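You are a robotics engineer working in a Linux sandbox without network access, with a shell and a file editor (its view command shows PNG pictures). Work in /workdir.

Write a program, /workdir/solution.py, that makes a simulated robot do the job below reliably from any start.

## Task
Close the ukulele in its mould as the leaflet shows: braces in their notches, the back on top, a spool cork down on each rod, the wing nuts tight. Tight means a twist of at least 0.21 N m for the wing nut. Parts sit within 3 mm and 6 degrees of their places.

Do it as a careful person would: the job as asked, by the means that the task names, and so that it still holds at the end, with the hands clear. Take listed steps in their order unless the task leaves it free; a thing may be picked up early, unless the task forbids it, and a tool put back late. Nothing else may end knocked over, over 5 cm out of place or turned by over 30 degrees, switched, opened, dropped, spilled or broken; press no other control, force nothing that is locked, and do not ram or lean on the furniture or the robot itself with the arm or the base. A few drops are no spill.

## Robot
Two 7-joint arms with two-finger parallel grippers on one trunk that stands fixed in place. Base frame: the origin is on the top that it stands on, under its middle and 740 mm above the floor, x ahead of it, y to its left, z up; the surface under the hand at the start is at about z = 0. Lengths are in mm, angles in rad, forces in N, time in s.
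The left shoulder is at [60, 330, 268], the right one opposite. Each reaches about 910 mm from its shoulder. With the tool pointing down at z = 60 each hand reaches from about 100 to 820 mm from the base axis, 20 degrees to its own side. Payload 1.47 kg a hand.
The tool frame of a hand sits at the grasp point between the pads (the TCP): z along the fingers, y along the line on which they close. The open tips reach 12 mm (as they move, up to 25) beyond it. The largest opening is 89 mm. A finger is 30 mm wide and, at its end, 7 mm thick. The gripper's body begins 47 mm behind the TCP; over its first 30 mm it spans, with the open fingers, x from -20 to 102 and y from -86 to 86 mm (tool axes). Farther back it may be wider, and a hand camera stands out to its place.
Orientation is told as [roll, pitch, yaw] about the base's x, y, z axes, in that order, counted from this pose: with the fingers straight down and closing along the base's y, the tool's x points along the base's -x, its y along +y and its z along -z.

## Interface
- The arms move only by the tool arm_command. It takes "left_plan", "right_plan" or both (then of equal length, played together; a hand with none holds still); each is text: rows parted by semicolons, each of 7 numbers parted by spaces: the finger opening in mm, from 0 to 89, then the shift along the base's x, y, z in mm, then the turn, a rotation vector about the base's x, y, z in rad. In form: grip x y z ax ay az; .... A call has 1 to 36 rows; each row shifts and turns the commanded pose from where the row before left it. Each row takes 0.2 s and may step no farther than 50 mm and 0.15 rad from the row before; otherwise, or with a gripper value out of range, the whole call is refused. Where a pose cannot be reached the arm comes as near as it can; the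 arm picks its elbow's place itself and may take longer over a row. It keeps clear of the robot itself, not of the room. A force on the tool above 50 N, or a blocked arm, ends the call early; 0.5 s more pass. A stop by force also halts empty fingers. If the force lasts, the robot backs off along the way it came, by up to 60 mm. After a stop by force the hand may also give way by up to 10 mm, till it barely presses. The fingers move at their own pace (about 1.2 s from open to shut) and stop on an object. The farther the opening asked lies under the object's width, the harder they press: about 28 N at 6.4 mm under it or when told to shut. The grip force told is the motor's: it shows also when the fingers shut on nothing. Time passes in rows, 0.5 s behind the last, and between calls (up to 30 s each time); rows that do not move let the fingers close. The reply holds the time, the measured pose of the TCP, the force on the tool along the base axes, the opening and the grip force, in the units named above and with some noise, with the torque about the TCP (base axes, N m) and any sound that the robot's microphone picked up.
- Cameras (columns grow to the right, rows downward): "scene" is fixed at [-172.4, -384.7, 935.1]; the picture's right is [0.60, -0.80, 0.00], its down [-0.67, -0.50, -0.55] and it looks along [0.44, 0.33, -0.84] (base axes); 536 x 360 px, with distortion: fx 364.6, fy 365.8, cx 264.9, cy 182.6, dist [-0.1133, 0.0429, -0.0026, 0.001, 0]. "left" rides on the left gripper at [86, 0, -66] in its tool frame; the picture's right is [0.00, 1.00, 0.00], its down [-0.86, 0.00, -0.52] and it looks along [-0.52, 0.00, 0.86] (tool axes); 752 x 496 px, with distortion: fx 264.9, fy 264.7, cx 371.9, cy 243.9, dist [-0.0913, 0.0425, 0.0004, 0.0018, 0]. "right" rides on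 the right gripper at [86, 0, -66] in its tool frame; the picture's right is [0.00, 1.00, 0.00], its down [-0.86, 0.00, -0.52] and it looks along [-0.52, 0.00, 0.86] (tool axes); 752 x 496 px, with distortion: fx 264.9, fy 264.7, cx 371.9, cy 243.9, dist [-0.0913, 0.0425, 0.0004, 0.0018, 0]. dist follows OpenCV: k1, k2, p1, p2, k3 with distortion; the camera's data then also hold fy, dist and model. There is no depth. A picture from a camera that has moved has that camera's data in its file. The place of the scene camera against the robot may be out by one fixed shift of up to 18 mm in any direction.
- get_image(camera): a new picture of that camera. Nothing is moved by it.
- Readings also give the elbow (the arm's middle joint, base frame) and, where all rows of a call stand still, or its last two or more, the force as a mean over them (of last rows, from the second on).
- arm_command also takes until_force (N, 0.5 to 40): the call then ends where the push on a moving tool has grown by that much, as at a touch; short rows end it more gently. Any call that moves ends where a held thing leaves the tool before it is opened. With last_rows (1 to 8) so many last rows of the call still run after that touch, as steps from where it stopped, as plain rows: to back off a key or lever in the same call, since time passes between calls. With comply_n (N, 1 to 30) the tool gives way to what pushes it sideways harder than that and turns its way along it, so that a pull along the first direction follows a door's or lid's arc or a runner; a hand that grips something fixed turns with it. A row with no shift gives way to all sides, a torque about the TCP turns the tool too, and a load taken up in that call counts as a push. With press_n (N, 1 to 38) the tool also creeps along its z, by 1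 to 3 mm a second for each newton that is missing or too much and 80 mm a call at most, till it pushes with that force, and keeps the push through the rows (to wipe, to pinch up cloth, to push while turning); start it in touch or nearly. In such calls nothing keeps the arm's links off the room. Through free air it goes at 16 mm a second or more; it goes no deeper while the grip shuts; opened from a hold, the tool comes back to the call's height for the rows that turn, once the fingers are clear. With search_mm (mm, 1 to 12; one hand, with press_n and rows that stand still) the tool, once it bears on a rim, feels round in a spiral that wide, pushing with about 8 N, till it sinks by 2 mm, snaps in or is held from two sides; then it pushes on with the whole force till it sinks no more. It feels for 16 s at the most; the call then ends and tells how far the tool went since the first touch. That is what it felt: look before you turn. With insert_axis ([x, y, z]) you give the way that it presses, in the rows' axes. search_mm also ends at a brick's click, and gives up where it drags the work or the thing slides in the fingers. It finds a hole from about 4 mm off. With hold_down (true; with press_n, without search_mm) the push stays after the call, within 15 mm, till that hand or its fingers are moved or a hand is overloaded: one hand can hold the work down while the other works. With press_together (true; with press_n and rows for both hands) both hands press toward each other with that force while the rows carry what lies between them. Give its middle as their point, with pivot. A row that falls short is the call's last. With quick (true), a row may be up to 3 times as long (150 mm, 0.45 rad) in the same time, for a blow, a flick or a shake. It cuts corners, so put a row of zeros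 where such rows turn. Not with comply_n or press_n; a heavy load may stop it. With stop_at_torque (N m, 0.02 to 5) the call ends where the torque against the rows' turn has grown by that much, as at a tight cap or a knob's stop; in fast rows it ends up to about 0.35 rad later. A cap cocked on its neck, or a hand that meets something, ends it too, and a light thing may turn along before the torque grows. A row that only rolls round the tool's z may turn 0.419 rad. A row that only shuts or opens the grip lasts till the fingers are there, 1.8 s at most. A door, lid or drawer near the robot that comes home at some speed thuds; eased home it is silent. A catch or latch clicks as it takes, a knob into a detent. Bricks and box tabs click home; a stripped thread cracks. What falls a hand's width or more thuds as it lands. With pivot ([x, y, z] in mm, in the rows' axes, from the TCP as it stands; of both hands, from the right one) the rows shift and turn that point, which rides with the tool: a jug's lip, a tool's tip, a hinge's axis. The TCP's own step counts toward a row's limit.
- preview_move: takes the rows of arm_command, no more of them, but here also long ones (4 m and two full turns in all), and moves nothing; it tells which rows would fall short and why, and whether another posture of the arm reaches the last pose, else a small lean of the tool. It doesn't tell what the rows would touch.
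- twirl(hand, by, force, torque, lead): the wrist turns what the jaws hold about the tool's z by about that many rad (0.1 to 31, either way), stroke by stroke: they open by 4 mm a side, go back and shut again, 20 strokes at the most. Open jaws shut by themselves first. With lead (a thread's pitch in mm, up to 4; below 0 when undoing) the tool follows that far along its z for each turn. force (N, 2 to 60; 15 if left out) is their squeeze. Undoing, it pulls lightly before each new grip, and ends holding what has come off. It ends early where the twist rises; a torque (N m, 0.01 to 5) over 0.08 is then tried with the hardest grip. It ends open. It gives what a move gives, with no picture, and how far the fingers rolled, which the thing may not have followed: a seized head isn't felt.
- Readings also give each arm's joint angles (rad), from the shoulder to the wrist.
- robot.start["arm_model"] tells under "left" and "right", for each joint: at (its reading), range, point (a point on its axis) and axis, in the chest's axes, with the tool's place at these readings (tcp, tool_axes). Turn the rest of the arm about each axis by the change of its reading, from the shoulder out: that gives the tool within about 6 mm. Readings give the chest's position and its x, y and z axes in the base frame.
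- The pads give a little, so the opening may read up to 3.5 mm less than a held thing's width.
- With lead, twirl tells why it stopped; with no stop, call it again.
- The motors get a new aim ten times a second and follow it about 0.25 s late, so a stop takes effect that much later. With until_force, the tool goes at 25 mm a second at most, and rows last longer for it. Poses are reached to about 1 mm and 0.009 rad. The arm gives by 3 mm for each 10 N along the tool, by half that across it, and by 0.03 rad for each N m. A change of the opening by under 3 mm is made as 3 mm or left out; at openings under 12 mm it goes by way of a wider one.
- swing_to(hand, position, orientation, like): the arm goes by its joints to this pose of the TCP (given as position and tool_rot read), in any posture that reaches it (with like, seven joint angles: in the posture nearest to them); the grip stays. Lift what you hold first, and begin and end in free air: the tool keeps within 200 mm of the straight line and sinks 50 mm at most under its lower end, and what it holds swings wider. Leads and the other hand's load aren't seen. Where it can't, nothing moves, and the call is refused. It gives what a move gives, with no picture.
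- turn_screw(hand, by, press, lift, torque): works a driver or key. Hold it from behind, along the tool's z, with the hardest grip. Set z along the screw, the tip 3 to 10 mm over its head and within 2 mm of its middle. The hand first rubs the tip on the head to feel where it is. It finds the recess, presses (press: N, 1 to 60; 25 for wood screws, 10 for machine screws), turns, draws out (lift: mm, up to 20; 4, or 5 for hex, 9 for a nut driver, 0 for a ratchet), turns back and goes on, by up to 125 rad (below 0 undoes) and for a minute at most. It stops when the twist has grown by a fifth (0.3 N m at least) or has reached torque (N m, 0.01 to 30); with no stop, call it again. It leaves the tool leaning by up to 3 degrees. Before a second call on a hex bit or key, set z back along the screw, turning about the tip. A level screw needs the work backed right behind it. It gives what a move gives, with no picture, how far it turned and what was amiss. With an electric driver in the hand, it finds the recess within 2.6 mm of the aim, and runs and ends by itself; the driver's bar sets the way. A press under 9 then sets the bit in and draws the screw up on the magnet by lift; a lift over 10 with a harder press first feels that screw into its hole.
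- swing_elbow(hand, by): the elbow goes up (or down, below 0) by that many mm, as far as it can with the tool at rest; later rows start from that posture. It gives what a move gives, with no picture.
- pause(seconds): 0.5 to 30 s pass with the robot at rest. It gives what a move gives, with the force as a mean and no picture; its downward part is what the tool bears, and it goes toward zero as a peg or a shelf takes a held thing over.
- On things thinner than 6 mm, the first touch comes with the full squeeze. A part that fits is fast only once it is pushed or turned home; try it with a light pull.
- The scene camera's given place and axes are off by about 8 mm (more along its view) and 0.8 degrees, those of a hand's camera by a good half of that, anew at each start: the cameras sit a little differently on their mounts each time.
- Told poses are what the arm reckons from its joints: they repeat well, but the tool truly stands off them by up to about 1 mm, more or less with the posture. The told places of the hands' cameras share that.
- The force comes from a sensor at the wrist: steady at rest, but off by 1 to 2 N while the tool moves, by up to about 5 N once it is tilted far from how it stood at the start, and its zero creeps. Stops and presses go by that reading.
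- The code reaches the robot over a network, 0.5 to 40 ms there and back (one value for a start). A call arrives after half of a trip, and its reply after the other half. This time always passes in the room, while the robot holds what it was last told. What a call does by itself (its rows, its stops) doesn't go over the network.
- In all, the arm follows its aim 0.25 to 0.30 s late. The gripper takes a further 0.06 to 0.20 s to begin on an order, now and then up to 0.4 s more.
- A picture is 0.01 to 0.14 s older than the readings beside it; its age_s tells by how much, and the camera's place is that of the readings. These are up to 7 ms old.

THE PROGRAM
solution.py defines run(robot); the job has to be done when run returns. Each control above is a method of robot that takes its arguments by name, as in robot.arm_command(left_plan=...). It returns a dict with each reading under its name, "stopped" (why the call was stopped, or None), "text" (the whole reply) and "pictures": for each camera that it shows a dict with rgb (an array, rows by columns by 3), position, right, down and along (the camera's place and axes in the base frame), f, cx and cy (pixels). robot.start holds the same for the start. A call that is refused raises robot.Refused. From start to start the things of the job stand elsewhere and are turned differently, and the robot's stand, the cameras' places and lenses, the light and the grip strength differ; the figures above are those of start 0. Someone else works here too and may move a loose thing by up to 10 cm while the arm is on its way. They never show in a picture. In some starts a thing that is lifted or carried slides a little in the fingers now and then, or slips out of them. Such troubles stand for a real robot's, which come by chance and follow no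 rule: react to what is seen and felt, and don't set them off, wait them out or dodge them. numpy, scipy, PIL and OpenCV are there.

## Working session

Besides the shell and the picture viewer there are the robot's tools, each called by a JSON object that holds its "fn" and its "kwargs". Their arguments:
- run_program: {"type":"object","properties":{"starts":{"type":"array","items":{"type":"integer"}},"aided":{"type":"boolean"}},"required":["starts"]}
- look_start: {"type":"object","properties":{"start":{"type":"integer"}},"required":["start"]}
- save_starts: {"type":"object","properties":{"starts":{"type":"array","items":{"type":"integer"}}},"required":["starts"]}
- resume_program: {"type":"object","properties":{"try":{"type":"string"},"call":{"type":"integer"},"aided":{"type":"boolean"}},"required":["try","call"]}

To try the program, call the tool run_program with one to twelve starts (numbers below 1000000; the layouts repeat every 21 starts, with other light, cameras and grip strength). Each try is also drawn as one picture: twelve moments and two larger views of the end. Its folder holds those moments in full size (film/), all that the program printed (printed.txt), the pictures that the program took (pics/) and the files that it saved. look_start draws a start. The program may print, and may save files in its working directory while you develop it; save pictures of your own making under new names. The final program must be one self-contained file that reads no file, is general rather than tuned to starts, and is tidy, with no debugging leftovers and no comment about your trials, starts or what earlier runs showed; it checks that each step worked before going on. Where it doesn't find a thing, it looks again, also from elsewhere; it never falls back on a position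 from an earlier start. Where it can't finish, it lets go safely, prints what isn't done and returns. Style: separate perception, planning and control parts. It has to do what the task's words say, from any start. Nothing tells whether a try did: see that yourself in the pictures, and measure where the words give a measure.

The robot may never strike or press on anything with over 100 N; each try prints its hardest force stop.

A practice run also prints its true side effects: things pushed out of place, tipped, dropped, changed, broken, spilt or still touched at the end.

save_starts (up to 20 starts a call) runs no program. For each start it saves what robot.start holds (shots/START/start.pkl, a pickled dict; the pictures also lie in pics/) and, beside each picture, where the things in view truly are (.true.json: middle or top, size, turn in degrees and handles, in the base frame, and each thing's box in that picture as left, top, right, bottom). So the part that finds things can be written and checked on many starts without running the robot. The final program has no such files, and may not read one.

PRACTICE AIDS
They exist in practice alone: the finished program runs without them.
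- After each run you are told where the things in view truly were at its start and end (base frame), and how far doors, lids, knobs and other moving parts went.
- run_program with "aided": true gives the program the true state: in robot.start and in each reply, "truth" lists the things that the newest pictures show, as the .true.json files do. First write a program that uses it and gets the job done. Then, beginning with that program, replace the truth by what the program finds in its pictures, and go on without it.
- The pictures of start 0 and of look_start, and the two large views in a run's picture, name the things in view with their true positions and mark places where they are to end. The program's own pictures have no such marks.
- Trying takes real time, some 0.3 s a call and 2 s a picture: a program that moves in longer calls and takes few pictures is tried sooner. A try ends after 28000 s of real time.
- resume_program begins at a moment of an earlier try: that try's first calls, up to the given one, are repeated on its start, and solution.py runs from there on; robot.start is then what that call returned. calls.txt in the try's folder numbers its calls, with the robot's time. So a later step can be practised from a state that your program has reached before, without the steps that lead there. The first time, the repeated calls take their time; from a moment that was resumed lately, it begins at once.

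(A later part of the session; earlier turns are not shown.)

```bash
cd /workdir && cat src/55_bench.py src/60_space.py src/62_views.py src/64_grasps.py
```

```text
# ======================================================================================
# Perception: the bench
# ======================================================================================

LEVELS = np.array([5, 9, 15, 20, 28, 38, 50, 62, 73, 84, 92, 98, 106, 114, 123, 132, 143, 155, 167, 180, 205, 235, 275,
                   2000], np.float32)
TALLEST, WALL = LEVELS[-2:]


class Bench:
    """A map of how high things may stand. Each line of sight that ends on the mat proves its way free."""

    def __init__(self, shoulders, robot_balls):
        self.grid = Grid((-250, -900), (900, 1100), 2.5)
        self.carved = np.full(self.grid.shape, TALLEST)
        self.mat_views = np.zeros(self.grid.shape, np.uint8)
        self.robot_room = np.concatenate([circle(ball[3] + 30, count=8) + ball[:3] for ball in robot_balls]
                                         + [corners((0, 520), (-450, 450), (0,))])
        for middle, radius, height in ([(s, 230, 155) for s in shoulders] + [(s, 85, 0) for s in shoulders]
                                       + [(CAMERA_POST[0], 65, 0)]):
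            self.lower(circle(radius) + middle[:3], height)

    def cells(self, points):
        return (np.asarray(points)[:, 1::-1] - self.grid.low[::-1]) / self.grid.step

    def mask(self, polygon, margin=0.0):
        mask = np.zeros(self.grid.shape, np.uint8)
        cv2.fillPoly(mask, [np.rint(self.cells(polygon) * 16).astype(np.int32)], 1, shift=4)
        size = 2 * round(margin / self.grid.step) + 1
        return cv2.dilate(mask, cv2.getStructuringElement(cv2.MORPH_ELLIPSE, (size, size))) > 0

    def lower(self, polygon, height):
        mask = self.mask(polygon)
        self.carved[mask] = np.minimum(self.carved[mask], height)

    def carve(self, picture):
        ground = picture.sample(picture.mat, picture.project(self.grid.at(0)), cv2.BORDER_CONSTANT)
        self.mat_views = cv2.add(self.mat_views, self.clear_sight(place(picture.pose), ground))

    def clear_sight(self, eye, ground):
        """Lowers the map to the lines of sight from an eye to the cells where it sees the ground."""
        ground = cv2.erode(ground * (norm(self.grid.xy - eye[:2]) < 1.8 * eye[2]), np.ones((2, 2), np.uint8))
        foot = self.cells(eye[None])[0]
        for z in np.r_[0, LEVELS[LEVELS < min(eye[2] - 40, TALLEST)]]:
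            scale = 1 - z / eye[2]
            free = cv2.warpAffine(ground * 255, np.c_[scale * np.eye(2), (1 - scale) * foot], ground.shape[::-1])
            self.carved[(free > 200) & (self.carved > z)] = z
        return ground

    def mat_outline(self):
        seen = cv2.morphologyEx((self.mat_views > 0).astype(np.uint8), cv2.MORPH_OPEN, np.ones((3, 3), np.uint8))
        _, labels, stats, _ = cv2.connectedComponentsWithStats(seen)
        areas = stats[1:, cv2.CC_STAT_AREA]
        large = np.r_[False, areas > 0.1 * areas.max(initial=0)][labels]
        return convex_outline(np.vstack([self.grid.at(0)[large], circle(10)]))

    def take_out(self, part, pictures):
        """Clears a part's own lump from the map; from now on its model stands for it."""
        for polygon, _ in footprints(part):
            mask = self.mask(polygon, 5)
            self.carved[mask] = 0
            for picture in pictures if part.kind is BACK else ():
                flat = mask & (picture.likeness(BACK.colour, self.grid.at(0))[0] > 0.5)
                self.clear_sight(place(picture.pose), flat.astype(np.uint8))

    def lean_leaflet_back(self, heights, mould):
        """The leaflet behind the mould leans away from its foot, farther than sight lines to the mat can prove."""
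        behind = self.mask(convex_outline(carry(mould, LEAFLET_GROUND)))
        rise = LEAFLET_SLOPE * self.grid.xy[..., 0]
        foot = np.where(behind, cv2.dilate(heights, np.ones((1, 7), np.uint8)) - rise, np.inf)
        heights[behind] = np.minimum(heights, np.minimum.accumulate(foot, 0) + rise)[behind]

    def heights(self, mould, parts):
        """The map with the walls, the mould and the given parts in it.

        The bench stands against walls ahead and on the right; it is open behind and adjoins another on the left."""
        mat = self.mat_outline()
        heights = self.carved.copy()
        if mould is not None:
            heights[self.mask(convex_outline(carry(mould, BOARD)), 5)] = 0
        heights = cv2.morphologyEx(heights, cv2.MORPH_OPEN, np.ones((3, 3), np.uint8))
        if mould is not None:
            self.lean_leaflet_back(heights, mould)
        heights[self.grid.xy[..., 0] < mat[:, 0].min() + 10] = 0
        room = convex_outline(np.vstack([mat, mat - 500 * X, mat + 420 * Y, self.robot_room]))
        heights[~self.mask(room)] = WALL
        stamps = [stamp for part in parts for stamp in footprints(part)]
        if mould is not None:
            heights[self.mask(convex_outline(carry(mould, BOARD * (0.99, 0.993, 1))))] = BOARD_TOP
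            heights[self.mask(carry(mould, body_line(3, 0)))] = RIM
            heights[self.mask(carry(mould, body_line(-11, 0)))] = BODY_FLOOR
            stamps += [(carry(mould, solid), top) for solid, top in MOULD_FITTINGS]
        for polygon, top in stamps:
            mask = self.mask(polygon)
            heights[mask] = np.maximum(heights[mask], top)
        return heights


def convex_outline(points):
    return points[cv2.convexHull(points[:, :2].astype(np.float32), returnPoints=False)[:, 0]]


def footprints(part):
    """Outlines from above, each with its height, that cover a part."""
    shape = part.kind.shape
    outlines = [convex_outline(carry(part.pose, solid)) for solid in shape.solids + shape.covers]
    outlines += [carry(part.pose, line) for line, _ in shape.lines if not shape.solids]
    tops = [carry(part.pose, points)[:, 2].max() for points in shape.solids + shape.covers + [l for l, _ in shape.lines]]
    return list(zip(outlines, tops))


# ======================================================================================
# Planning: free space and arm motions
# ======================================================================================

class Space:
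    """Distances to the things on the bench, from a map of their heights."""

    def __init__(self, grid, heights):
        self.grid = grid
        self.sideways = np.stack([
            np.maximum(cv2.distanceTransform((heights <= below).astype(np.uint8), cv2.DIST_L2, 5).clip(0, 500) - 0.5, 0)
            for below in np.r_[0, LEVELS[:-1]]], -1) * grid.step

    def clearance(self, points):
        above = np.maximum(points[..., 2:] - LEVELS, 0)
        return np.sqrt((self.sideways[self.grid.cell(points)] ** 2 + above ** 2).min(-1))


def ball_gaps(a, a_radii, b, b_radii):
    """The narrowest gap between two sets of balls."""
    squares = dot(a, a)[..., :, None] + dot(b, b)[..., None, :] - 2 * a @ transposed(b)
    return (np.sqrt(np.maximum(squares, 0)) - a_radii[:, None] - b_radii).min((-1, -2))


class Mover:
    """Plans collision-free motions for one arm while the other one stands still."""

    SWING_MARGIN = 22.0
    JOINT_WEIGHTS = np.array([1.0, 1.0, 1.0, 0.8, 0.6, 0.6, 0.3])

    def __init__(self, arm, joints, space, other_balls):
        self.arm, self.joints, self.space = arm, joints, space
        self.others = np.vstack([CAMERA_POST, other_balls])

    def tool_gap(self, T, balls):
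        """The gap between balls that ride on the tool and the things on the bench."""
        points = balls[:, :3] @ transposed(T[..., :3, :3]) + T[..., None, :3, 3]
        above_bench = np.where(balls[:, 3] > BLADE, points[..., 2], np.inf)
        return (np.minimum(self.space.clearance(points), above_bench) - balls[:, 3]).min(-1)

    def arm_gap(self, q, balls):
        """The gap between the arm's links and the bench, and between the robot's parts."""
        middles, T = self.arm.balls(q)
        radii, link = ARM_BALLS[:, 4], self.arm.ball_links
        tool = balls[:, :3] @ transposed(T[..., :3, :3]) + T[..., None, :3, 3]
        moving, low, high = link > 1, link <= 2, link >= 5
        everything = np.concatenate([middles[..., moving, :], tool], -2)
        front = np.concatenate([middles[..., high, :], tool], -2)
        return np.min([
            (np.minimum(self.space.clearance(middles[..., moving, :]), middles[..., moving, 2]) - radii[moving]).min(-1),
            ball_gaps(everything, np.r_[radii[moving], balls[:, 3]], self.others[:, :3], self.others[:, 3]),
            ball_gaps(front, np.r_[radii[high], balls[:, 3]], middles[..., low, :], radii[low]),
            ball_gaps(tool, balls[:, 3], middles[..., link == 3, :], radii[link == 3]),
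            ball_gaps(tool, balls[:, 3], middles[..., link == 5, :], radii[link == 5]) + 15], 0)

    def gap(self, q, balls):
        return np.minimum(self.arm_gap(q, balls), self.tool_gap(self.arm.forward(q), balls))

    def travel(self, q0, q1):
        return norm((q1 - q0) * self.JOINT_WEIGHTS)

    def awkwardness(self, q):
        """Low for postures with the elbow up, the wrist unflipped and the joints off their limits."""
        elbow = self.arm.balls(q)[0][..., 13, 2]
        room = np.minimum(q - self.arm.limits[:, 0], self.arm.limits[:, 1] - q)
        return (0.6 * abs(q[..., 2]) + 0.5 * abs(q[..., 4]) + (565 - elbow) / 250
                + 3 * np.maximum(0.4 - room, 0).sum(-1))

    def postures(self, poses, balls, roll=0.0, margin=10.0):
        """The postures at the first pose from which the arm can follow all poses, best first.

        At the last pose the wrist must also be free to roll on by the given angle."""
        q = cost = None
        for T in reversed(poses):
            options = self.arm.postures(T)
            if q is None and roll:
                options = options[abs(options[:, 6] + roll) < self.arm.limits[6, 1] - 0.25]
            own = self.awkwardness(options) / len(poses)
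            if q is not None and len(options):
                jumps = abs(options[:, None] - q).max(-1)
                own = own + np.where(jumps < 0.6, cost + 0.5 * jumps, np.inf).min(1)
            best = np.argsort(own)[:60]
            best = best[np.isfinite(own[best])]
            if not len(best):
                return np.zeros((0, 7)), np.zeros(0)
            gap = self.arm_gap(options[best], balls)
            keep = gap > margin
            q, cost = options[best][keep], (own[best] + np.maximum(30 - gap, 0) / 30)[keep]
            if not len(q):
                break
        order = np.argsort(cost)
        return q[order], cost[order]

    def swing_is_free(self, q0, q1, balls, margin):
        share = np.linspace(0, 1, 3 + int(self.travel(q0, q1) / 0.04))[:, None]
        q = q0 + share * (q1 - q0)
        path = self.arm.forward(q)[:, :3, 3]
        off_line = norm(path - path[0] - share * (path[-1] - path[0])).max()
        sink = min(path[0, 2], path[-1, 2]) - path[:, 2].min()
        if off_line > 170 or sink > 35:
            return False
        return bool((self.gap(q[1:-1:4], balls) > margin).all() and (self.gap(q[1:-1], balls) > margin).all())

    def route(self, q0, q1, balls, rng, direct=True):
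        """Postures that lead from q0 to q1 by swings of the joints, or None (a lazy road map)."""
        margin = min(self.SWING_MARGIN, self.gap(np.array([q0, q1]), balls).min() - 2)
        if direct and self.swing_is_free(q0, q1, balls, margin):
            return [q1]
        for spread in (0.15, 0.35, 0.7, 1.0):
            share = np.clip(rng.random((250, 1)) + spread * rng.normal(size=(250, 7)) / 2, 0, 1)
            q = q0 + share * (q1 - q0) + spread * rng.normal(size=(250, 7)) * (0.7, 1, 0.7, 1, 0.7, 1, 0.3)
            q = np.clip(q, self.arm.limits[:, 0] + 0.2, self.arm.limits[:, 1] - 0.2)
            q = np.vstack([q0, q1, q[(self.gap(q, balls) > self.SWING_MARGIN + 10) & (abs(q[:, 5]) > 0.15)]])
            lengths = self.travel(q, q[:, None]) ** 1.5 + 1.0
            lengths[0, 1] = lengths[1, 0] = np.inf
            proven = set()
            for _ in range(250):
                before = dijkstra(lengths, indices=1, return_predecessors=True)[1]
                if before[0] < 0:
                    break
                path = [0]
                while path[-1] != 1:
                    path.append(before[path[-1]])
                for a, b in zip(path, path[1:]):
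                    if (a, b) not in proven and not self.swing_is_free(q[a], q[b], balls, margin):
                        lengths[a, b] = lengths[b, a] = np.inf
                        break
                    proven.add((a, b))
                else:
                    return list(q[path[1:]])
        return None


# ======================================================================================
# Planning: where to look from, and where to wait
# ======================================================================================

def viewing(eye, target, yaw):
    """The tool pose that has the camera at the eye, with the clear part of its picture on the target."""
    sight = unit(np.asarray(target, float) - eye)
    T = pose(R=spin(unit(np.cross(sight, Z)), math.acos(-sight[2]))) @ tool_pose((0, 0, 0), yaw, 0.26)
    return shift(*(eye - carry(T, place(CAMERA_IN_TOOL)))) @ T


def views_of(target, eye, yaw):
    """Tool poses that show a target, each with a cost for how far it strays from the wanted eye and yaw."""
    steps = [(0, 0, 0), (0, 0, 90)] + [step for radius in (70, 150, 260) for step in circle(radius, count=6)]
    return [(norm(np.array(step)) / 120 + abs(turned) / 1.5, viewing(np.add(eye, step), target, yaw + turned))
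            for step in steps for turned in np.radians((0, 40, -40, 90, -90, 180))]


def survey_plan(mould, again):
    """Targets, eyes and yaws that cover the bench around the mould; they differ each time.

    The first time some views look in from outside, over the things that stand around."""
    height, aside, yaw = (430, 0, 0.0) if not again else (350, 100 * (again % 2), 0.9 * again)
    views = []
    for row, y in enumerate(range(aside - 420, aside + 421, 210)):
        columns = [(-220, yaw + math.pi / 2 * (-1) ** row), (60, yaw)] + [(230, yaw)] * (y < -100)
        views += [((x, y, 0), (x - 40 * (x > 100), y, height), turned) for x, turned in columns[::(-1) ** row]]
    if not again:
        views.insert(0, ((0, -600, 0), (0, -660, 400), 0))
        views.insert(7, ((290, -130, 0), (330, -130, 410), math.pi))
        views += [((40, 560, 0), (40, 620, 400), 0), ((290, 170, 0), (330, 170, 410), math.pi)]
    return [(place(mould) + target, place(mould) + eye, turned) for target, eye, turned in views]


def waiting_postures(mover):
    """Postures with the hand drawn in, all round the arm's foot."""
    found = []
    for radius, azimuth in itertools.product((260, 380), np.radians(range(-150, 180, 30))):
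        where = shift(*mover.arm.points[0]) @ turn(Z, azimuth) @ shift(radius, 0, 130)
        found += list(mover.postures([tool_pose(place(where), azimuth + math.pi)], OPEN_TOOL)[0][:1])
    return np.array(found).reshape(-1, 7)


# ======================================================================================
# Planning: grasps
# ======================================================================================

STAND_UP = 1.08  # the pitch at which a part that was taken lying is put down, so that it falls upright
NUT_ROLL = 4.4  # how far the wrist has to be able to turn over a nut


@dataclass(eq=False)
class Grasp:
    """The tool's pose in a part's frame, the part's width there, and the opening to come with.

    Its use tells what it is good for besides carrying: to 'seat' the part, to 'stand' it up, or to
    'pass' it to the other hand. A cramped one has a finger so near the board that it goes by feel."""
    tool: np.ndarray
    width: float
    opening: float
    cost: float
    use: str = 'carry'
    cramped: bool = False


def pinch(x, y, low, yaw, pitch, width):
    """The tool pose whose finger tips, shut on that width, meet over (x, y) and end at the height low."""
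    lean, toward_corner = tool_pose((0, 0, 0), yaw, pitch), np.clip(pitch * 30, -11, 11)
    tip = carry(lean, (-toward_corner, 0, finger_reach(width)))
    return shift(*((x, y, low + (15 - abs(toward_corner)) * abs(math.sin(pitch))) - tip)) @ lean


BY_THE_HUB = pinch(0, 0, 4, 0, 0, 13.7)


@functools.cache
def grasps_of(kind, rest):
    """The ways to take a part that lies in one of its rests."""
    found, quarter = [], math.pi / 2
    upright, leaning, steep = (0,), (0.15, 0.3, -0.15, -0.3), (0.55, -0.5, 0.8)
    any_pitch = upright + leaning + steep

    def add(use, x, y, low, yaws, pitches, width, rooms, cost=0.0):
        for yaw, pitch, (rank, room) in itertools.product(yaws, pitches, enumerate(rooms)):
            tool = inverse(kind.rests[rest]) @ pinch(x, y, low, yaw, pitch, width)
            found.append(Grasp(tool, width, round(width + room), cost + 2.5 * abs(pitch) + 0.3 * rank, use))

    if kind in BRACES:
        end = kind.length / 2
        for x, (low, cost) in itertools.product((0, 12, -12, end - 30, 30 - end, end - 12, 12 - end),
                                                ((1.5, 0), (4, 1)) if rest else ((3, 0), (6.5, 0.6))):
            if rest:
                add('pass' if abs(x) > 14 else 'carry', x, 0, low, (0, math.pi), any_pitch, 13, (17, 9), cost + 0.5)
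            else:
                add('seat' if abs(x) < 15 else 'carry', x, 0, low, (0, math.pi), upright + leaning, 7, (17, 9), cost + abs(x) / 30)
                add('carry', x, 0, low, (0, math.pi), steep, 7, (17, 9), cost + abs(x) / 30)
    elif kind is BACK:
        add('seat', 0, -8.5, 8, (quarter, -quarter), any_pitch, 22, (22,))
    elif kind is SPOOL:
        add('seat', 0, 0, 4, (0,), upright + leaning + steep[:2], 37, (18, 10))
        add('carry', 0, 0, 4, (0,), steep[2:], 37, (18, 10))
    elif not rest:
        add('seat', 0, 0, 11, (0, math.pi), upright, 2.6, (19,))
        add('carry', 0, 0, 10, (0, math.pi), leaning + steep, 2.6, (19,))
        add('carry', 0, 0, 7, (quarter, -quarter), any_pitch, 32.6, (14,), 0.5)
    else:
        add('stand', 0, -12, 1.3, (quarter,), upright, 32.6, (14, 9))
        add('carry', 0, 0, 1.3, (0, math.pi), any_pitch, 16.8, (14, 9), 0.3)
        for yaw in np.radians(range(0, 360, 10)):
            points = carry(turn(Z, -yaw) @ kind.rests[rest], kind.points)
            a, b = points[points[:, 1].argmin()], points[points[:, 1].argmax()]
            width, skew = b[1] - a[1], abs(b[0] - a[0])
            for slack in (0, 1, -1) if skew < 0.65 * width else ():
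                x, y, _ = carry(turn(Z, yaw), (a + b) / 2 + slack * (12.5 - skew / 2) * X)
                add('carry', x, y, 1.3, (yaw,), any_pitch if not slack else upright + leaning, width, (14, 9),
                    0.2 + 2 * skew / width + 0.3 * abs(slack))
    return found


def cramped_grasps(part, floor):
    """Pinches of a brace that lies along a low edge: one finger goes down hard by its side, as far as it can."""
    width, height = (13, 7) if part.rest else (7, 13)
    end, found, gap = part.kind.length / 2, [], 0.8
    for x, side in itertools.product((end - 3, 3 - end), (1, -1)):
        soles = [corners((x - 15, x + 15), side * np.array(span), (0,))
                 for span in ((width / 2 + gap, width / 2 + gap + 7), (-width / 2 - 15, -width / 2 - 8))]
        soles = [carry(part.spot, sole[abs(sole[:, 0]) < end]) for sole in soles]
        top = carry(part.spot, (x, 0, height))[2]
        depth = min(top - floor.height(np.vstack(soles)).max(), height - 1.5, 7)
        if depth > -1 and floor.height(carry(part.spot, [(x, side * (width / 2 + d), 0) for d in range(4, 16)])).any():
            for yaw, pitch, lean in itertools.product((0, math.pi), (0, 0.3, -0.3, 0.55, -0.5), (0, 0.15, 0.3)):
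                edge = shift(0, side * (width / 2 + gap), height - max(depth, 3))
                tool = edge @ turn(X, side * lean) @ shift(0, -side * (width + 9) / 2) @ pinch(x, 0, 0, yaw, pitch, width)
                cost = 6 - depth / 3 + (2.5 + max(0, 6 - depth)) * abs(pitch) + 3 * lean
                found.append(Grasp(inverse(part.kind.rests[part.rest]) @ tool, width, width + 9, cost,
                                   'pass' if part.rest else 'carry', cramped=True))
    return found


@functools.cache
def receiving_grasps(kind, given):
    """The ways in which the other hand can take a brace by its sides, that is held by its edges."""
    given_x = place(given.tool)[0]
    x = given_x - math.copysign(46, given_x) if abs(given_x) < 46 else 0
    return [Grasp(turn(X, flip) @ shift(z=-6.5) @ pinch(x, 0, 3, yaw, 0, 7), 7, 30, 0)
            for flip in (0, math.pi) for yaw in (0, math.pi)]


def part_balls(part):
    """Balls that cover a part."""
    points = part.kind.points
    if part.kind in BRACES:
        points = np.linspace(-X, X, 15) * part.kind.length / 2
    elif len(points) > 30:
        points = points[::len(points) // 24]
    return np.c_[carry(part.pose, points), np.full(len(points), BLADE if part.kind in BRACES else 2)]


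def laden_balls(kind, grasp, opening):
    return np.vstack([tool_balls(opening), part_balls(Part(kind, inverse(grasp.tool)))])
```

```bash
cd /workdir && cat src/66_moves.py src/70_hand.py
```

```text
# ======================================================================================
# Planning: moves of parts
# ======================================================================================

@dataclass(eq=False)
class Reach:
    """A pose of an arm's tool, the shift from there to where it comes in, and its posture at that point."""
    arm: Arm
    pose: np.ndarray
    approach: np.ndarray
    joints: np.ndarray
    cost: float


@dataclass(eq=False)
class Delivery:
    """Where a held part goes: into a seat, down on the bench as the part `laid`, or to the other hand's move."""
    reach: Reach
    cost: float
    seat: Seat = None
    laid: Part = None
    passed: 'Move' = None


@dataclass(eq=False)
class Move:
    """Taking a part and delivering it."""
    part: Part
    grasp: Grasp
    reach: Reach
    delivery: Delivery
    cost: float


def cheapest(options, work_out, patience, most=200):
    """Works out options, each with its least cost, from the cheapest on, till some have worked."""
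    found = []
    for least, option in sorted(options, key=lambda option: option[0])[:most]:
        if not np.isfinite(least) or len(found) >= patience or any(least > result.cost for result in found):
            break
        result = work_out(least, option)
        if result is not None:
            found.append(result)
    return min(found, key=lambda result: result.cost, default=None)


class Planner:
    """Chooses the hand, the grasp and the postures that bring a part toward one of the open seats."""

    RELAY_COST = 3.0

    def __init__(self, movers, mould, floor, seats, on_mat, shunned):
        self.movers, self.mould, self.floor, self.seats, self.shunned = movers, mould, floor, seats, shunned
        self.space = movers[0].space
        self.fixed = np.unique(np.vstack([mover.others for mover in movers]), axis=0)
        self.depots = self.open_spots(on_mat)
        for name in ('into_seat', 'onto_bench', 'to_other_hand', 'from_depot'):
            setattr(self, name, functools.cache(getattr(self, name)))

    def open_spots(self, on_mat):
        """Frames on the mat, well apart, with much room round them, and a cost for each."""
        spots = around(place(self.mould), 450, 10).at(0).reshape(-1, 3)
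        spots = spots[on_mat(spots) & (spots[:, 0] > 60)]
        room, high_room = self.space.clearance(spots + Z), self.space.clearance(spots + 60 * Z)
        from_robot = np.min([norm(spots[:, :2] - foot[:2]) - radius for foot, radius in
                             [(CAMERA_POST[0], 130)] + [(mover.arm.points[0], 260) for mover in self.movers]], 0)
        costs = (np.maximum(55 - room, 0) / 25 + np.maximum(120 - high_room, 0) / 60 + np.maximum(-from_robot, 0) / 40
                 + norm(spots - place(self.mould)) / 1000)
        kept = []
        for i in np.argsort(np.where(room > 32, costs, np.inf))[:1500]:
            if room[i] > 32 and len(kept) < 24 and all(norm(spots[i] - spots[j]) > 40 for j in kept):
                kept.append(i)
        return [(costs[i], pose(spots[i]) @ turn(Z, yaw)) for i in kept for yaw in np.radians(range(0, 360, 30))]

    def tightness(self, poses, opening, blades=True):
        """A cost for little room round the tool at each pose; infinite where there is none."""
        balls, gap = tool_balls(opening), self.movers[0].tool_gap
        body = balls[balls[:, 3] > BLADE]
        middles = body[:, :3] @ transposed(poses[:, :3, :3]) + poses[:, None, :3, 3]
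        body = np.minimum(gap(poses, body), ball_gaps(middles, body[:, 3], self.fixed[:, :3], self.fixed[:, 3]) - 6)
        tips = gap(poses, balls[balls[:, 3] <= BLADE]) if blades else 5
        cost = np.interp(body, (-2, 6, 25), (5, 1.5, 0)) + np.interp(tips, (0.3, 1.5, 4), (2, 0.7, 0))
        return np.where((body > -2) & (tips > 0.3), cost, np.inf)

    def reach(self, mover, T, balls, cost, roll=0.0):
        """The best way for an arm to come straight down to a pose, or None."""
        hovers = np.array([90, 130, 180, 240, 300])
        gaps = np.minimum(mover.tool_gap(np.array([shift(z=z) @ T for z in hovers]), balls), 26)
        for hover in sorted({hovers[gaps.argmax()], hovers[0]}, reverse=True):
            path = [shift(z=z) @ T for z in np.linspace(hover, 0, 2 + hover // 60)]
            postures, costs = mover.postures(path, balls[:len(OPEN_TOOL)], roll)
            if len(costs):
                costs = costs + 0.05 * mover.travel(mover.joints, postures) + (26 - gaps[hovers == hover][0]) / 10
                costs = costs + sum(2 for tried in self.shunned if tried.arm is mover.arm and is_like(tried.pose, T, 25, 0.25))
                return Reach(mover.arm, T, hover * Z, postures[costs.argmin()], cost + costs.min())
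        return None

    def into_seat(self, mover, kind, grasp):
        """The best seat for a part in that grasp. Over a nut's seat the tool needs room to turn."""
        rolls = np.linspace(0, NUT_ROLL, 9) if kind is NUT else np.zeros(1)
        options = []
        for seat in self.seats:
            for yaw in seat.yaws if seat.kind is kind else ():
                T = self.mould @ seat.pose @ turn(Z, yaw) @ grasp.tool
                poses = np.array([shift(z=-12 * (kind is NUT)) @ T @ turn(Z, roll) for roll in rolls])
                cost = self.tightness(poses, max(grasp.opening, 42 * (kind is NUT)), blades=kind is not NUT).max()
                options.append((cost + np.maximum(norm(place(T) - mover.arm.points[0]) - 450, 0) / 300, (seat, T)))

        def work_out(cost, option):
            reach = self.reach(mover, option[1], laden_balls(kind, grasp, grasp.width), cost, rolls[-1])
            return reach and Delivery(reach, reach.cost, seat=option[0])

        return cheapest(options, work_out, 8)

    def from_depot(self, kind, rest, index, relays):
        return self.move(Part(kind, self.depots[index][1] @ kind.rests[rest], rest), relays, patience=2)

    def onto_bench(self, mover, kind, rest, grasp, relays):
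        """The best open spot to put a part down on, from which it can go on with so many more relays."""
        touching = kind.rests[rest]
        if grasp.use == 'stand':
            rest, rim = 0, kind.shape.solids[0][:, 1].max()
            touching = shift(0, -rim) @ turn(X, math.pi / 2 - STAND_UP) @ shift(0, rim) @ kind.rests[0]
        outline = part_balls(Part(kind, kind.rests[rest]))[:, :3] * (1, 1, 0)
        costs, frames = (np.array(column) for column in zip(*self.depots))
        room = self.space.clearance(outline @ transposed(frames[:, :3, :3]) + frames[:, None, :3, 3]).min(1)
        poses = frames @ touching @ grasp.tool
        wrist = norm((poses[:, :3, 3] - 200 * poses[:, :3, 2] - mover.arm.points[0])[:, :2])
        costs = (costs + np.where(room > 15, np.maximum(35 - room, 0) / 20, np.inf) + abs(wrist - 380) / 250
                 + self.tightness(poses, grasp.opening))

        def work_out(cost, index):
            reach = self.reach(mover, poses[index], laden_balls(kind, grasp, grasp.width), cost)
            onward = reach and self.from_depot(kind, rest, index, relays)
            return onward and Delivery(reach, reach.cost / 2 + onward.cost + self.RELAY_COST, laid=onward.part)

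        return cheapest(zip(costs, range(len(costs))), work_out, 3, 60)

    def to_other_hand(self, mover, kind, grasp):
        """Where both hands can meet, each leaning away from the other, to pass a brace on."""
        other = self.movers[mover is self.movers[0]]
        balls, options = laden_balls(kind, grasp, grasp.width), []
        for spot, yaw, taken in itertools.product(corners((220, 300, 380), range(-160, 161, 80), (140, 210, 290)),
                                                  (0, math.pi), receiving_grasps(kind, grasp)):
            for roll in np.radians((45, 135, 225, 315)):
                T = pose(spot) @ turn(Z, yaw) @ turn(X, roll)
                ways = [(T @ g.tool)[:3, 2] * (1, np.sign(m.arm.points[0, 1]), 1) for g, m in ((grasp, mover), (taken, other))]
                if np.max(ways, 0)[1:].max() < 0:
                    cost = spot[2] / 200 + abs(spot[1]) / 200 + np.maximum(60 - self.space.clearance(spot * (1, 1, 0)), 0) / 60
                    options.append((cost, (T, taken)))

        def work_out(cost, option):
            T, taken = option
            if min(mover.tool_gap(T @ grasp.tool, balls), mover.tool_gap(T @ taken.tool, OPEN_TOOL)) < 30:
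                return None
            postures, costs = mover.postures([T @ grasp.tool], balls, margin=25)
            if not len(costs):
                return None
            offer = Reach(mover.arm, T @ grasp.tool, np.zeros(3), postures[0], cost + costs[0])
            beside = Mover(other.arm, other.joints, self.space, mover.arm.all_balls(offer.joints, tool_balls(grasp.width)))
            postures, costs = beside.postures([T @ taken.tool @ shift(z=-z) for z in (80, 40, 0)],
                                              tool_balls(taken.opening), margin=4)
            onward = len(costs) and self.onto_bench(other, kind, 0, taken, 0)
            if not onward:
                return None
            reach = Reach(other.arm, T @ taken.tool, -80 * (T @ taken.tool)[:3, 2], postures[0], costs[0])
            passed = Move(Part(kind, T), taken, reach, onward, reach.cost + onward.cost)
            return Delivery(offer, offer.cost + passed.cost, passed=passed)

        return cheapest(options, work_out, 3)

    def deliver(self, mover, part, grasp, relays):
        """The best delivery for a part in a grasp; with relays it is put down so many times on its way."""
        if not relays:
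            return self.into_seat(mover, part.kind, grasp)
        if relays == 1 and grasp.use == 'pass':
            return self.to_other_hand(mover, part.kind, grasp)
        return self.onto_bench(mover, part.kind, part.rest, grasp, relays - 1)

    def move(self, part, relays, patience=5):
        """The best move for a part, with so many relays, or None."""
        uses = ({'seat'} if not relays else {'stand', 'pass'} if relays == 1 and part.rest else {'seat', 'carry', 'pass'})
        grasps = [grasp for grasp in grasps_of(part.kind, part.rest) if grasp.use in uses]
        if relays and part.kind in BRACES:
            grasps += cramped_grasps(part, self.floor)
        yaws = np.radians(range(0, 360, 15)) if part.kind is SPOOL and not part.rest else [0]
        options = []
        for (opening, cramped), group in itertools.groupby(sorted(grasps, key=lambda g: (g.opening, g.cramped)),
                                                           key=lambda g: (g.opening, g.cramped)):
            group = list(itertools.product(group, yaws))
            poses = np.array([part.pose @ turn(Z, yaw) @ grasp.tool for grasp, yaw in group])
            costs = self.tightness(shift(z=8 * cramped) @ poses, opening, blades=not cramped)
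            options += [(grasp.cost + cost, (mover, grasp, T))
                        for (grasp, _), T, cost in zip(group, poses, costs) for mover in self.movers
                        if norm(place(T) - 200 * T[:3, 2] - mover.arm.points[0]) < 760]

        def work_out(cost, option):
            mover, grasp, T = option
            reach = self.reach(mover, T, laden_balls(part.kind, grasp, grasp.opening), cost)
            delivery = reach and self.deliver(mover, part, grasp, relays)
            return delivery and Move(part, grasp, reach, delivery, reach.cost + delivery.cost)

        return cheapest(options, work_out, 2 if relays else patience)

    def best_move(self, parts):
        """The cheapest move for any of the parts, or None. More relays are tried only if that is dear."""
        best = None
        for relays in range(3):
            for part in parts:
                if best is None or best.cost > 2.5 + (self.RELAY_COST + 2) * relays:
                    move = self.move(part, relays)
                    if move is not None and (best is None or move.cost < best.cost):
                        best = move
        return best


# ======================================================================================
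# Control: one hand
# ======================================================================================

class Trouble(Exception):
    """A step went otherwise than planned."""


class Hand:
    """One arm with its gripper and its camera. A held part has its pose in the tool frame."""

    def __init__(self, robot, name, readings):
        self.robot, self.name, self.readings = robot, name, readings
        chest = pose(readings['chest position'], np.array(readings['chest axes']).T)
        self.arm = Arm(readings['arm_model'][name], chest, mirrored=name == 'left')
        self.camera = Camera(inverse(self.told_pose) @ told_pose(readings['pictures'][name]))
        self.grip = FULLY_OPEN
        self.held = self.grasp = None

    def reading(self, name):
        return np.array(self.readings[f'{self.name}_{name}'])

    @property
    def told_pose(self):
        roll, pitch, yaw = self.reading('tool_rot')
        return tool_pose(self.reading('position'), yaw, pitch, roll)

    @property
    def pose(self):
        return self.camera.frame @ self.told_pose

    @property
    def joints(self):
        return self.reading('joint angles')

    @property
    def opening(self):
        return float(self.reading('opening'))

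    @property
    def tool_balls(self):
        return np.vstack([tool_balls(self.opening)] + ([part_balls(self.held)] if self.held else []))

    @property
    def balls(self):
        return self.arm.all_balls(self.joints, self.tool_balls)

    def call(self, control, **arguments):
        """Runs one of the robot's controls; gives why it was stopped, or None."""
        try:
            self.readings.update(getattr(self.robot, control)(**arguments))
        except self.robot.Refused as refusal:
            raise Trouble(f'{control} was refused: {refusal}') from refusal
        return self.readings['stopped']

    def play(self, rows, **options):
        plan = '; '.join(' '.join(f'{value:.5f}' for value in (self.grip, *row)) for row in rows)
        return self.call('arm_command', **{self.name + '_plan': plan}, **options)

        if opening != self.grip:
            self.grip = opening
            self.play(np.zeros((1, 6)))

    def glide(self, *targets, step=30.0, **options):
        """Moves along straight lines, so many mm a row; gives why it was stopped, or None."""
        rows = []
        for start, target in zip((self.pose,) + targets, targets):
            offset, rotation = difference(start, target)
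            count = min(36 // len(targets), 1 + int(max(norm(offset) / step, norm(rotation) / 0.12)))
            rows += [np.r_[offset, rotation] / count] * count
        return self.play(rows, **options)

    def move_to(self, target, step=30.0):
        """Glides to a pose that has to be reached."""
        stopped = self.glide(target, step=step)
        if stopped or not is_like(self.pose, target, 4, 0.05):
            raise Trouble(f'the {self.name} hand fell short: {stopped}')

    def rise(self, height, step=30.0):
        self.move_to(shift(z=height) @ self.pose, step)

    def feel_down(self, *targets, step, force):
        """Lowers the tool until it touches; gives how far above the last target it came to rest."""
        self.glide(*targets, step=step, until_force=force)
        return place(self.pose)[2] - place(targets[-1])[2]

    def mean(self, name, count=1):
        """A reading at rest, as the mean of several."""
        values = []
        for _ in range(count):
            self.play(np.zeros((2, 6)))
            values.append(self.reading(name))
        return np.mean(values, 0)

    def swing(self, joints):
        T = self.arm.forward(joints)
        angles = Rotation.from_matrix((T @ POINTING_DOWN)[:3, :3]).as_euler('xyz')
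        stopped = self.call('swing_to', hand=self.name, position=place(T).tolist(), orientation=angles.tolist(),
                            like=joints.tolist())
        if stopped:
            raise Trouble(f'the {self.name} arm was stopped: {stopped}')

    def picture(self, other_balls):
        data = self.robot.get_image(camera=self.name)['pictures'][self.name]
        own_balls = self.balls[:len(ARM_BALLS)][self.arm.ball_links < 5]
        return Picture(data, self.camera, self.opening, np.vstack([CAMERA_POST, own_balls, other_balls]))
```

```bash
cd /workdir && cat src/75_rig.py src/77_handling.py src/80_job.py
```

```text
# ======================================================================================
# Control: both arms, and looking around
# ======================================================================================

class Rig:
    """Moves the two arms over the bench and keeps what their cameras have found."""

    def __init__(self, robot):
        readings = dict(robot.start)
        self.hands = [Hand(robot, name, readings) for name in ('right', 'left')]
        self.rng = np.random.default_rng(0)
        self.start_balls = np.vstack([hand.balls for hand in self.hands])
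        self.bench = self.blank_bench()
        self.mould = None
        self.parts = []
        self.lost = []
        self.surveys = 0
        self.space = None
        self.update_space()

    def blank_bench(self):
        return Bench([hand.arm.points[0] for hand in self.hands], self.start_balls)

    def update_space(self):
        self.space = Space(self.bench.grid, self.bench.heights(self.mould, self.parts))

    def other(self, hand):
        return self.hands[hand is self.hands[0]]

    def hand_of(self, reach):
        return self.hands[reach.arm is self.hands[1].arm]

    def mover(self, hand):
        return Mover(hand.arm, hand.joints, self.space, self.other(hand).balls)

    def lone_mover(self, hand):
        """A mover that counts on the other arm to make way."""
        return Mover(hand.arm, hand.joints, self.space, self.other(hand).balls[:len(ARM_BALLS)][:FIXED_BALLS])

    def swing(self, hand, joints):
        """Swings an arm along a free route; tells whether there was one."""
        for attempt in range(3):
            route = self.mover(hand).route(hand.joints, joints, hand.tool_balls, self.rng, direct=not attempt)
            if route is None:
                return False
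            try:
                for q in route:
                    hand.swing(q)
                return True
            except Trouble:
                if hand.readings['stopped']:
                    raise
        return False

    def make_way(self, hand, balls, wanted):
        """Draws an arm in, so that it keeps the wanted gap to some balls if it can."""
        def gap(q):
            own = hand.arm.all_balls(q, hand.tool_balls)[FIXED_BALLS:]
            return min(wanted, ball_gaps(own[:, :3], own[:, 3], balls[:, :3], balls[:, 3]))

        present = gap(hand.joints)
        if present >= wanted:
            return
        mover = self.mover(hand)
        options = [q for q in waiting_postures(mover) if mover.gap(q, hand.tool_balls) > 35 and gap(q) > present + 5]
        options.sort(key=lambda q: abs(q[0]) / 2 + mover.travel(hand.joints, q) / 4 - gap(q) / 20)
        for q in options[:4]:
            if self.swing(hand, q):
                return

    def go(self, hand, joints, approach=np.zeros(3)):
        """Brings an arm into a posture; the other arm makes way for it and for its approach from there."""
        balls = hand.arm.all_balls(joints, hand.tool_balls)[FIXED_BALLS:]
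        needed = [balls, balls - (*approach, 0)]
        self.make_way(self.other(hand), np.vstack(needed), 70)
        if self.swing(hand, joints):
            return
        on_the_way = [hand.arm.all_balls(q, hand.tool_balls) for q in np.linspace(hand.joints, joints, 6)]
        self.make_way(self.other(hand), np.vstack(needed + on_the_way), 200)
        if not self.swing(hand, joints):
            raise Trouble(f'no way for the {hand.name} arm')

    def back_out(self, hand):
        """Lifts a hand that is down among the things."""
        mover = self.mover(hand)
        for height in range(0, 200, 15):
            if mover.tool_gap(shift(z=height) @ hand.pose, hand.tool_balls) > 25 and place(hand.pose)[2] + height > 100:
                break
        if height:
            hand.glide(shift(z=height) @ hand.pose, step=10, until_force=15)

    def look(self, hand):
        return hand.picture(self.other(hand).balls)

    def view(self, hands, target, eye, yaw):
        """Pictures a target from about the given eye, with the first hand that suits; None if none can."""
        best = None
        for rank, hand in enumerate(hands):
            mover, balls = self.lone_mover(hand), hand.tool_balls
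            for cost, T in sorted(views_of(target, eye, yaw), key=lambda view: view[0]):
                if best and best[0] < cost + rank + 0.5:
                    break
                if mover.tool_gap(T, balls) > 30:
                    postures, costs = mover.postures([T], balls, margin=25)
                    costs = costs + cost + rank + 0.15 * mover.travel(hand.joints, postures)
                    if len(costs) and (not best or costs.min() < best[0]):
                        best = costs.min(), hand, postures[costs.argmin()]
        if not best:
            return None
        _, hand, joints = best
        try:
            self.go(hand, joints)
        except Trouble:
            return None
        return self.look(hand)

    def chart(self, picture, pictures):
        if picture is not None:
            pictures.append(picture)
            self.bench.carve(picture)
            self.update_space()

    def find_the_mould(self):
        """First pictures from high up, along the bench until one shows the mould."""
        pictures = []
        for hand in self.hands:
            hand.rise(max(0, TALLEST + 70 - place(hand.pose)[2]))
        for turn_of, y in enumerate((-130, 150, -400, 450, 100, 650)):
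            hand = self.hands[turn_of % 2]
            picture = self.view([hand], (300, y, 0), (300, y, 450), 0)
            if picture is not None and not hand.camera.mat_colour.any():
                learn_mat_colour(hand.camera, [picture])
            self.chart(picture, pictures)
            self.mould = find_mould(pictures[-2:]) if turn_of else None
            if self.mould is not None:
                return pictures
        raise Trouble('the mould is not to be seen')

    def nearer_first(self, target):
        return self.hands[::1 if target[1] < 40 else -1]

    def survey(self):
        """Pictures of the bench all round the mould."""
        pictures = []
        for target, eye, yaw in survey_plan(self.mould, self.surveys):
            self.chart(self.view(self.nearer_first(target), target, eye, yaw), pictures)
        self.surveys += 1
        return pictures

    def calibrate(self, pictures):
        """Looks at the mould from all sides to learn how each camera sits, then draws the map anew."""
        reckoned = {}
        for hand in self.hands[::-1]:
            for yaw in np.radians((90, 0, -90, 180)):
                self.chart(self.view([hand], place(self.mould), place(self.mould) + (-30, 0, 300), yaw), pictures)
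            own = [picture for picture in pictures if picture.camera is hand.camera]
            learn_mat_colour(hand.camera, own)
            reckoned[hand] = calibrate(hand.camera, own, self.mould)
        self.mould = reckoned[min(self.hands, key=lambda hand: norm(hand.arm.points[0] - place(self.mould)))]
        for hand in self.hands:
            hand.camera.frame = shift(*place(self.mould) - place(reckoned[hand]))
        self.bench = self.blank_bench()
        for picture in pictures:
            self.bench.carve(picture)

    def on_mat(self, points):
        return within(self.bench.mat_outline()[:, :2], points[:, :2])

    @property
    def floor(self):
        return Floor([(part.points, 4) for part in self.parts if part.kind is BRACE_REST]
                     + [(carry(self.mould, BOARD), BOARD_TOP)])

    def take_stock(self, kind, pictures, grid):
        """Adds the parts of a kind that the pictures show on the mat and that are still missing."""
        mat = self.bench.mask(self.bench.mat_outline())

        def allowed(point):
            off_board = (abs(carry(inverse(self.mould), point)[:2]) > BOARD[-1, :2] - 2).any()
            return off_board and mat[self.bench.grid.cell(point)]

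        before = len(self.parts)
        for part in find_parts(kind, pictures, grid, self.floor, allowed):
            known = [other for other in self.parts if other.kind is part.kind]
            if len(known) < part.kind.count and not any(overlaps(other, part) for other in self.parts):
                self.parts.append(part)
                self.bench.take_out(part, pictures)
        self.update_space()
        return len(self.parts) > before

    def add(self, part):
        self.parts.append(part)
        self.update_space()

    def remove(self, part):
        self.parts.remove(part)
        self.update_space()

    def sight(self, part, pictures):
        """Moves a known part to where new pictures show it."""
        pictures = [picture for picture in pictures if shows_enough(picture, part)]
        if not pictures:
            return
        seen = refine(replace(part), pictures, self.floor)
        if seen.belief > 0.35:
            part.pose, part.belief = seen.pose, seen.belief
            return
        self.remove(part)
        self.lost.append((part.kind, place(part.spot)))
        raise Trouble(f'the {part.kind.name} is not where it was')

    def look_for(self, kind, near=None):
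        """Looks for a missing part: round where it was last, if that is known, else all over the bench."""
        if near is None:
            if not self.take_stock(kind, self.survey(), self.work_area):
                raise Trouble(f'no {kind.name} that can be taken is to be seen')
            return
        pictures = []
        for count, aside in enumerate(circle(60, 320, 5)[::2]):
            self.chart(self.view(self.nearer_first(near), near, near + aside, 1.5 * count), pictures)
            if count and pictures and self.take_stock(kind, pictures, around(near, 280, 2)):
                return

    @property
    def work_area(self):
        y = place(self.mould)[1]
        return Grid((-60, y - 520), (760, y + 480), 2)

    def explore(self):
        pictures = self.find_the_mould()
        pictures += self.survey()
        self.calibrate(pictures)
        for kind in (BRACE_REST, BRACES[0], BACK, SPOOL, NUT):
            self.take_stock(kind, pictures, self.work_area)


# ======================================================================================
# Control: taking parts and putting them down
# ======================================================================================

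def close_on(hand, part, grasp):
    """Shuts the fingers on a part; they centre it and square it to the pads."""
    planned = inverse(grasp.tool)
    x, _, z = place(inverse(hand.pose) @ part.pose) - place(planned)
    hand.set_grip(0)
    turns_in_the_grip = part.kind is NUT and part.rest and grasp.use == 'carry'
    if not (10 if turns_in_the_grip else max(grasp.width - 2.5, 1.5)) < hand.opening < grasp.width + 2:
        hand.set_grip(grasp.opening)
        raise Trouble(f'the fingers missed the {part.kind.name}')
    hand.held, hand.grasp = Part(part.kind, shift(x, 0, z) @ planned, part.rest), grasp


def let_go(hand):
    hand.set_grip(max(hand.grasp.opening, round(hand.opening + 9)))
    hand.held = None


def pick(rig, hand, move):
    """Takes a part, after making sure from above and from close by that it lies as planned."""
    part, grasp, reach = move.part, move.grasp, move.reach
    on_part, pictures = inverse(part.pose) @ reach.pose, []
    hand.set_grip(grasp.opening)
    rig.go(hand, reach.joints, reach.approach)
    for last in (False, True):
        pictures.append(rig.look(hand))
        rig.sight(part, pictures)
        target = part.pose @ on_part
        if not is_like(target, reach.pose, 4, 0.15):
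            raise Trouble(f'the {part.kind.name} lies otherwise than planned')
        if not last:
            hand.move_to(shift(z=42) @ target)
    short = hand.feel_down(shift(z=24) @ target, target, step=2.5 if grasp.cramped else 5, force=4)
    if short > 4:
        raise Trouble(f'something is in the way at the {part.kind.name}')
    if hand.readings['stopped']:
        hand.rise(0.3 + max(0, finger_reach(grasp.width) - finger_reach(grasp.opening)))
    close_on(hand, part, grasp)
    rig.remove(part)
    hand.move_to(shift(*reach.approach) @ hand.pose)
    rig.look(hand)


def tool_for(hand, goal, height):
    """The tool's pose that has the held part so far above its goal."""
    return shift(z=height) @ goal @ inverse(hand.held.pose)


def lay(rig, hand, delivery):
    """Puts the held part down on the bench."""
    reach = delivery.reach
    rig.go(hand, reach.joints, reach.approach)
    hand.move_to(shift(z=16) @ reach.pose)
    hand.feel_down(shift(z=-6) @ reach.pose, step=2, force=2.5)
    let_go(hand)
    rig.add(replace(delivery.laid))
    hand.move_to(shift(*reach.approach) @ reach.pose)


def pass_on(rig, hand, delivery):
    """Holds a part out to the other hand, which takes it."""
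    move, other = delivery.passed, rig.other(hand)
    other.set_grip(move.grasp.opening)
    rig.go(hand, delivery.reach.joints)
    rig.look(hand)
    hand.move_to(tool_for(hand, move.part.pose, 0))
    if not rig.swing(other, move.reach.joints):
        raise Trouble(f'no way for the {other.name} arm')
    offered = replace(hand.held, pose=hand.pose @ hand.held.pose, rest=move.part.rest)
    rig.look(other)
    target = offered.pose @ move.grasp.tool
    if other.glide(target @ shift(z=-30), target, step=5, until_force=5):
        raise Trouble('the hands are in the way of each other')
    close_on(other, offered, move.grasp)
    let_go(hand)
    hand.move_to(hand.pose @ shift(z=-80))


def come_over_seat(rig, hand, delivery):
    """Brings the held part just above where it enters its seat; gives the pose that it is to have."""
    reach, seat = delivery.reach, delivery.seat
    goal = reach.pose @ inverse(hand.grasp.tool)
    rig.go(hand, reach.joints, reach.approach)
    hand.move_to(tool_for(hand, goal, seat.entry + 45))
    rig.look(hand)
    hand.move_to(tool_for(hand, goal, seat.entry + 6))
    rig.look(hand)
    return goal


def insert(rig, hand, delivery):
    """Lowers the held part into its seat; where it meets an edge, it tries a little to each side."""
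    seat, goal = delivery.seat, come_over_seat(rig, hand, delivery)
    for aside in np.vstack([np.zeros(3), circle(0.8, count=6), circle(1.6, count=10)]):
        aim = shift(*aside) @ goal
        high = hand.feel_down(tool_for(hand, aim, seat.entry + 3), tool_for(hand, aim, -4), step=2.5, force=5) - 4
        if high < 2.5:
            break
        hand.move_to(tool_for(hand, aim, seat.entry + 4))
    else:
        raise Trouble(f'the {seat.kind.name} does not go into its place')
    let_go(hand)
    seat.part = Part(seat.kind, goal)
    rig.add(seat.part)
    hand.move_to(shift(*delivery.reach.approach) @ delivery.reach.pose)
    rig.look(hand)


# ======================================================================================
# Control: the wing nuts
# ======================================================================================

THREAD_PITCH = 1.0
WINGS_CLEAR = 42  # the opening at which the fingers pass round the wings
TIGHT = 0.33  # N m, well over the least twist that counts


def screw_rows(angle, count):
    return [(0, 0, -THREAD_PITCH * angle / (2 * math.pi) / count, 0, 0, -angle / count)] * count


def thread_holds(hand):
    """Pulls lightly at a nut."""
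    slack = hand.mean('mean force')[2]
    hand.play([(0, 0, 2.5, 0, 0, 0)] + [np.zeros(6)] * 3)
    pull = slack - hand.reading('mean force')[2]
    hand.play([(0, 0, -2.5, 0, 0, 0)])
    return pull > 3


def start_nut(rig, hand, delivery):
    """Sets the held nut on its rod and turns it till the thread holds; gives its pose before that half turn."""
    goal = come_over_seat(rig, hand, delivery)
    for aside in np.vstack([np.zeros(3), circle(1.0, count=6)]):
        aim = shift(*aside) @ goal
        high = hand.feel_down(tool_for(hand, aim, 4), tool_for(hand, aim, -4), step=1.5, force=3) - 4
        if abs(high) < 3:
            hand.play([(0, 0, -0.8, 0, 0, 0)] + screw_rows(math.pi, 8))
            if thread_holds(hand):
                return shift(z=high) @ aim @ turn(Z, heading(hand.grasp.tool) - heading(BY_THE_HUB))
        hand.rise(6)
        hand.play(screw_rows(-math.pi, 8) if abs(high) < 3 else np.zeros((1, 6)))
    raise Trouble('the wing nut does not take on its thread')


def tighten(hand, room):
    """Turns a gripped nut on in small steps, by so many rad at most; tells whether it is tight."""
    twist_felt = 0.0
    while room > 0:
        angle = 0.12 if twist_felt < 0.1 else 0.05
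        hand.play(screw_rows(angle, 1))
        room, twist_felt = room - angle, hand.reading('ft_torque')[2]
        if twist_felt > TIGHT - 0.04 and (twist_felt + 2 * hand.mean('ft_torque', 2)[2]) / 3 > TIGHT:
            return True
    return False


def run_down(hand, nut):
    """Turns a started nut down by its hub, half a turn at a time, till it is tight."""
    start = nut @ BY_THE_HUB

    def turned():
        return NUT_ROLL / 2 - wrap(heading(hand.pose) - heading(start) + NUT_ROLL / 2)

    for stroke in range(17):
        hand.set_grip(WINGS_CLEAR)
        offset = place(start) - place(hand.pose) - (stroke + turned() / math.pi) * THREAD_PITCH / 2 * Z
        hand.play([np.r_[offset, math.pi * Z] / 8] * 8)
        hand.set_grip(0)
        if not 11 < hand.opening < 16:
            raise Trouble('the wing nut is not between the fingers')
        if hand.play(screw_rows(math.pi - turned(), 8), stop_at_torque=0.12) and tighten(hand, NUT_ROLL - turned()):
            return
    raise Trouble('the wing nut does not get tight')


def screw_on(rig, hand, delivery):
    seat, nut = delivery.seat, start_nut(rig, hand, delivery)
    hand.held = None
    run_down(hand, nut)
    seat.part = Part(NUT, hand.pose @ inverse(BY_THE_HUB))
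    rig.add(seat.part)
    hand.set_grip(WINGS_CLEAR)
    hand.move_to(shift(*delivery.reach.approach) @ hand.pose)
    rig.look(hand)


# ======================================================================================
# Control: the job
# ======================================================================================

class Job:
    """Fills the seats step by step. Each move is planned anew from what is known at that time."""

    PATIENCE = 14  # so many troubles in a row end the job

    def __init__(self, robot):
        self.rig = Rig(robot)
        self.steps = seats_by_step()
        self.shunned = []

    def planner(self, seats):
        rig = self.rig
        return Planner([rig.lone_mover(hand) for hand in rig.hands], rig.mould, rig.floor, seats, rig.on_mat,
                       self.shunned)

    def loose_parts(self, seats):
        seated = [seat.part for step in self.steps for seat in step]
        return [part for part in self.rig.parts if part not in seated and any(seat.kind is part.kind for seat in seats)]

    def deliver(self, hand, delivery):
        if delivery.passed:
            pass_on(self.rig, hand, delivery)
            self.deliver(self.rig.other(hand), delivery.passed.delivery)
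        elif delivery.laid:
            lay(self.rig, hand, delivery)
        elif delivery.seat.kind is NUT:
            screw_on(self.rig, hand, delivery)
        else:
            insert(self.rig, hand, delivery)

    def advance(self, seats):
        """One move toward filling one of the seats."""
        move = self.planner(seats).best_move(self.loose_parts(seats))
        if move is None:
            self.rig.look_for(seats[0].kind)
            return
        hand = self.rig.hand_of(move.reach)
        pick(self.rig, hand, move)
        self.deliver(hand, move.delivery)

    def recover(self):
        """Brings the hands into free air, and puts down what they still hold."""
        rig = self.rig
        for hand in rig.hands:
            if hand.held and hand.opening < 1.5:
                rig.lost.append((hand.held.kind, place(hand.pose) * (1, 1, 0)))
                hand.held = None
            if not hand.held and hand.grip == 0:
                hand.set_grip(WINGS_CLEAR)
            rig.back_out(hand)
        for hand in rig.hands:
            if hand.held:
                planner = self.planner([seat for step in self.steps for seat in step if seat.part is None])
                mover = planner.movers[hand is rig.hands[1]]
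                for relays in range(3):
                    delivery = planner.onto_bench(mover, hand.held.kind, hand.held.rest, hand.grasp, relays)
                    if delivery:
                        lay(rig, hand, delivery)
                        break

    def work(self):
        troubles, upset = 0, False
        for step in self.steps:
            while seats := [seat for seat in step if seat.part is None]:
                try:
                    if upset:
                        self.recover()
                        upset = False
                    while self.rig.lost:
                        self.rig.look_for(*self.rig.lost.pop())
                    self.advance(seats)
                    troubles *= all(seat.part is None for seat in seats)
                except Trouble as trouble:
                    print(f'{trouble}')
                    troubles, upset = troubles + 1, True
                    if troubles > self.PATIENCE:
                        raise

    def retire(self):
        over_mould = np.array([(*place(self.rig.mould)[:2], z, 160) for z in (100, 300)])
        for hand in self.rig.hands:
            self.rig.make_way(hand, over_mould, 30)


def run(robot):
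    job = Job(robot)
    try:
        job.rig.explore()
        job.work()
        job.retire()
    except Trouble as trouble:
        print(f'Giving up: {trouble}')
    left = [seat.kind.name for step in job.steps for seat in step if seat.part is None]
    print('Not in place: ' + ', '.join(left) if left else 'The ukulele is closed and clamped.')
```

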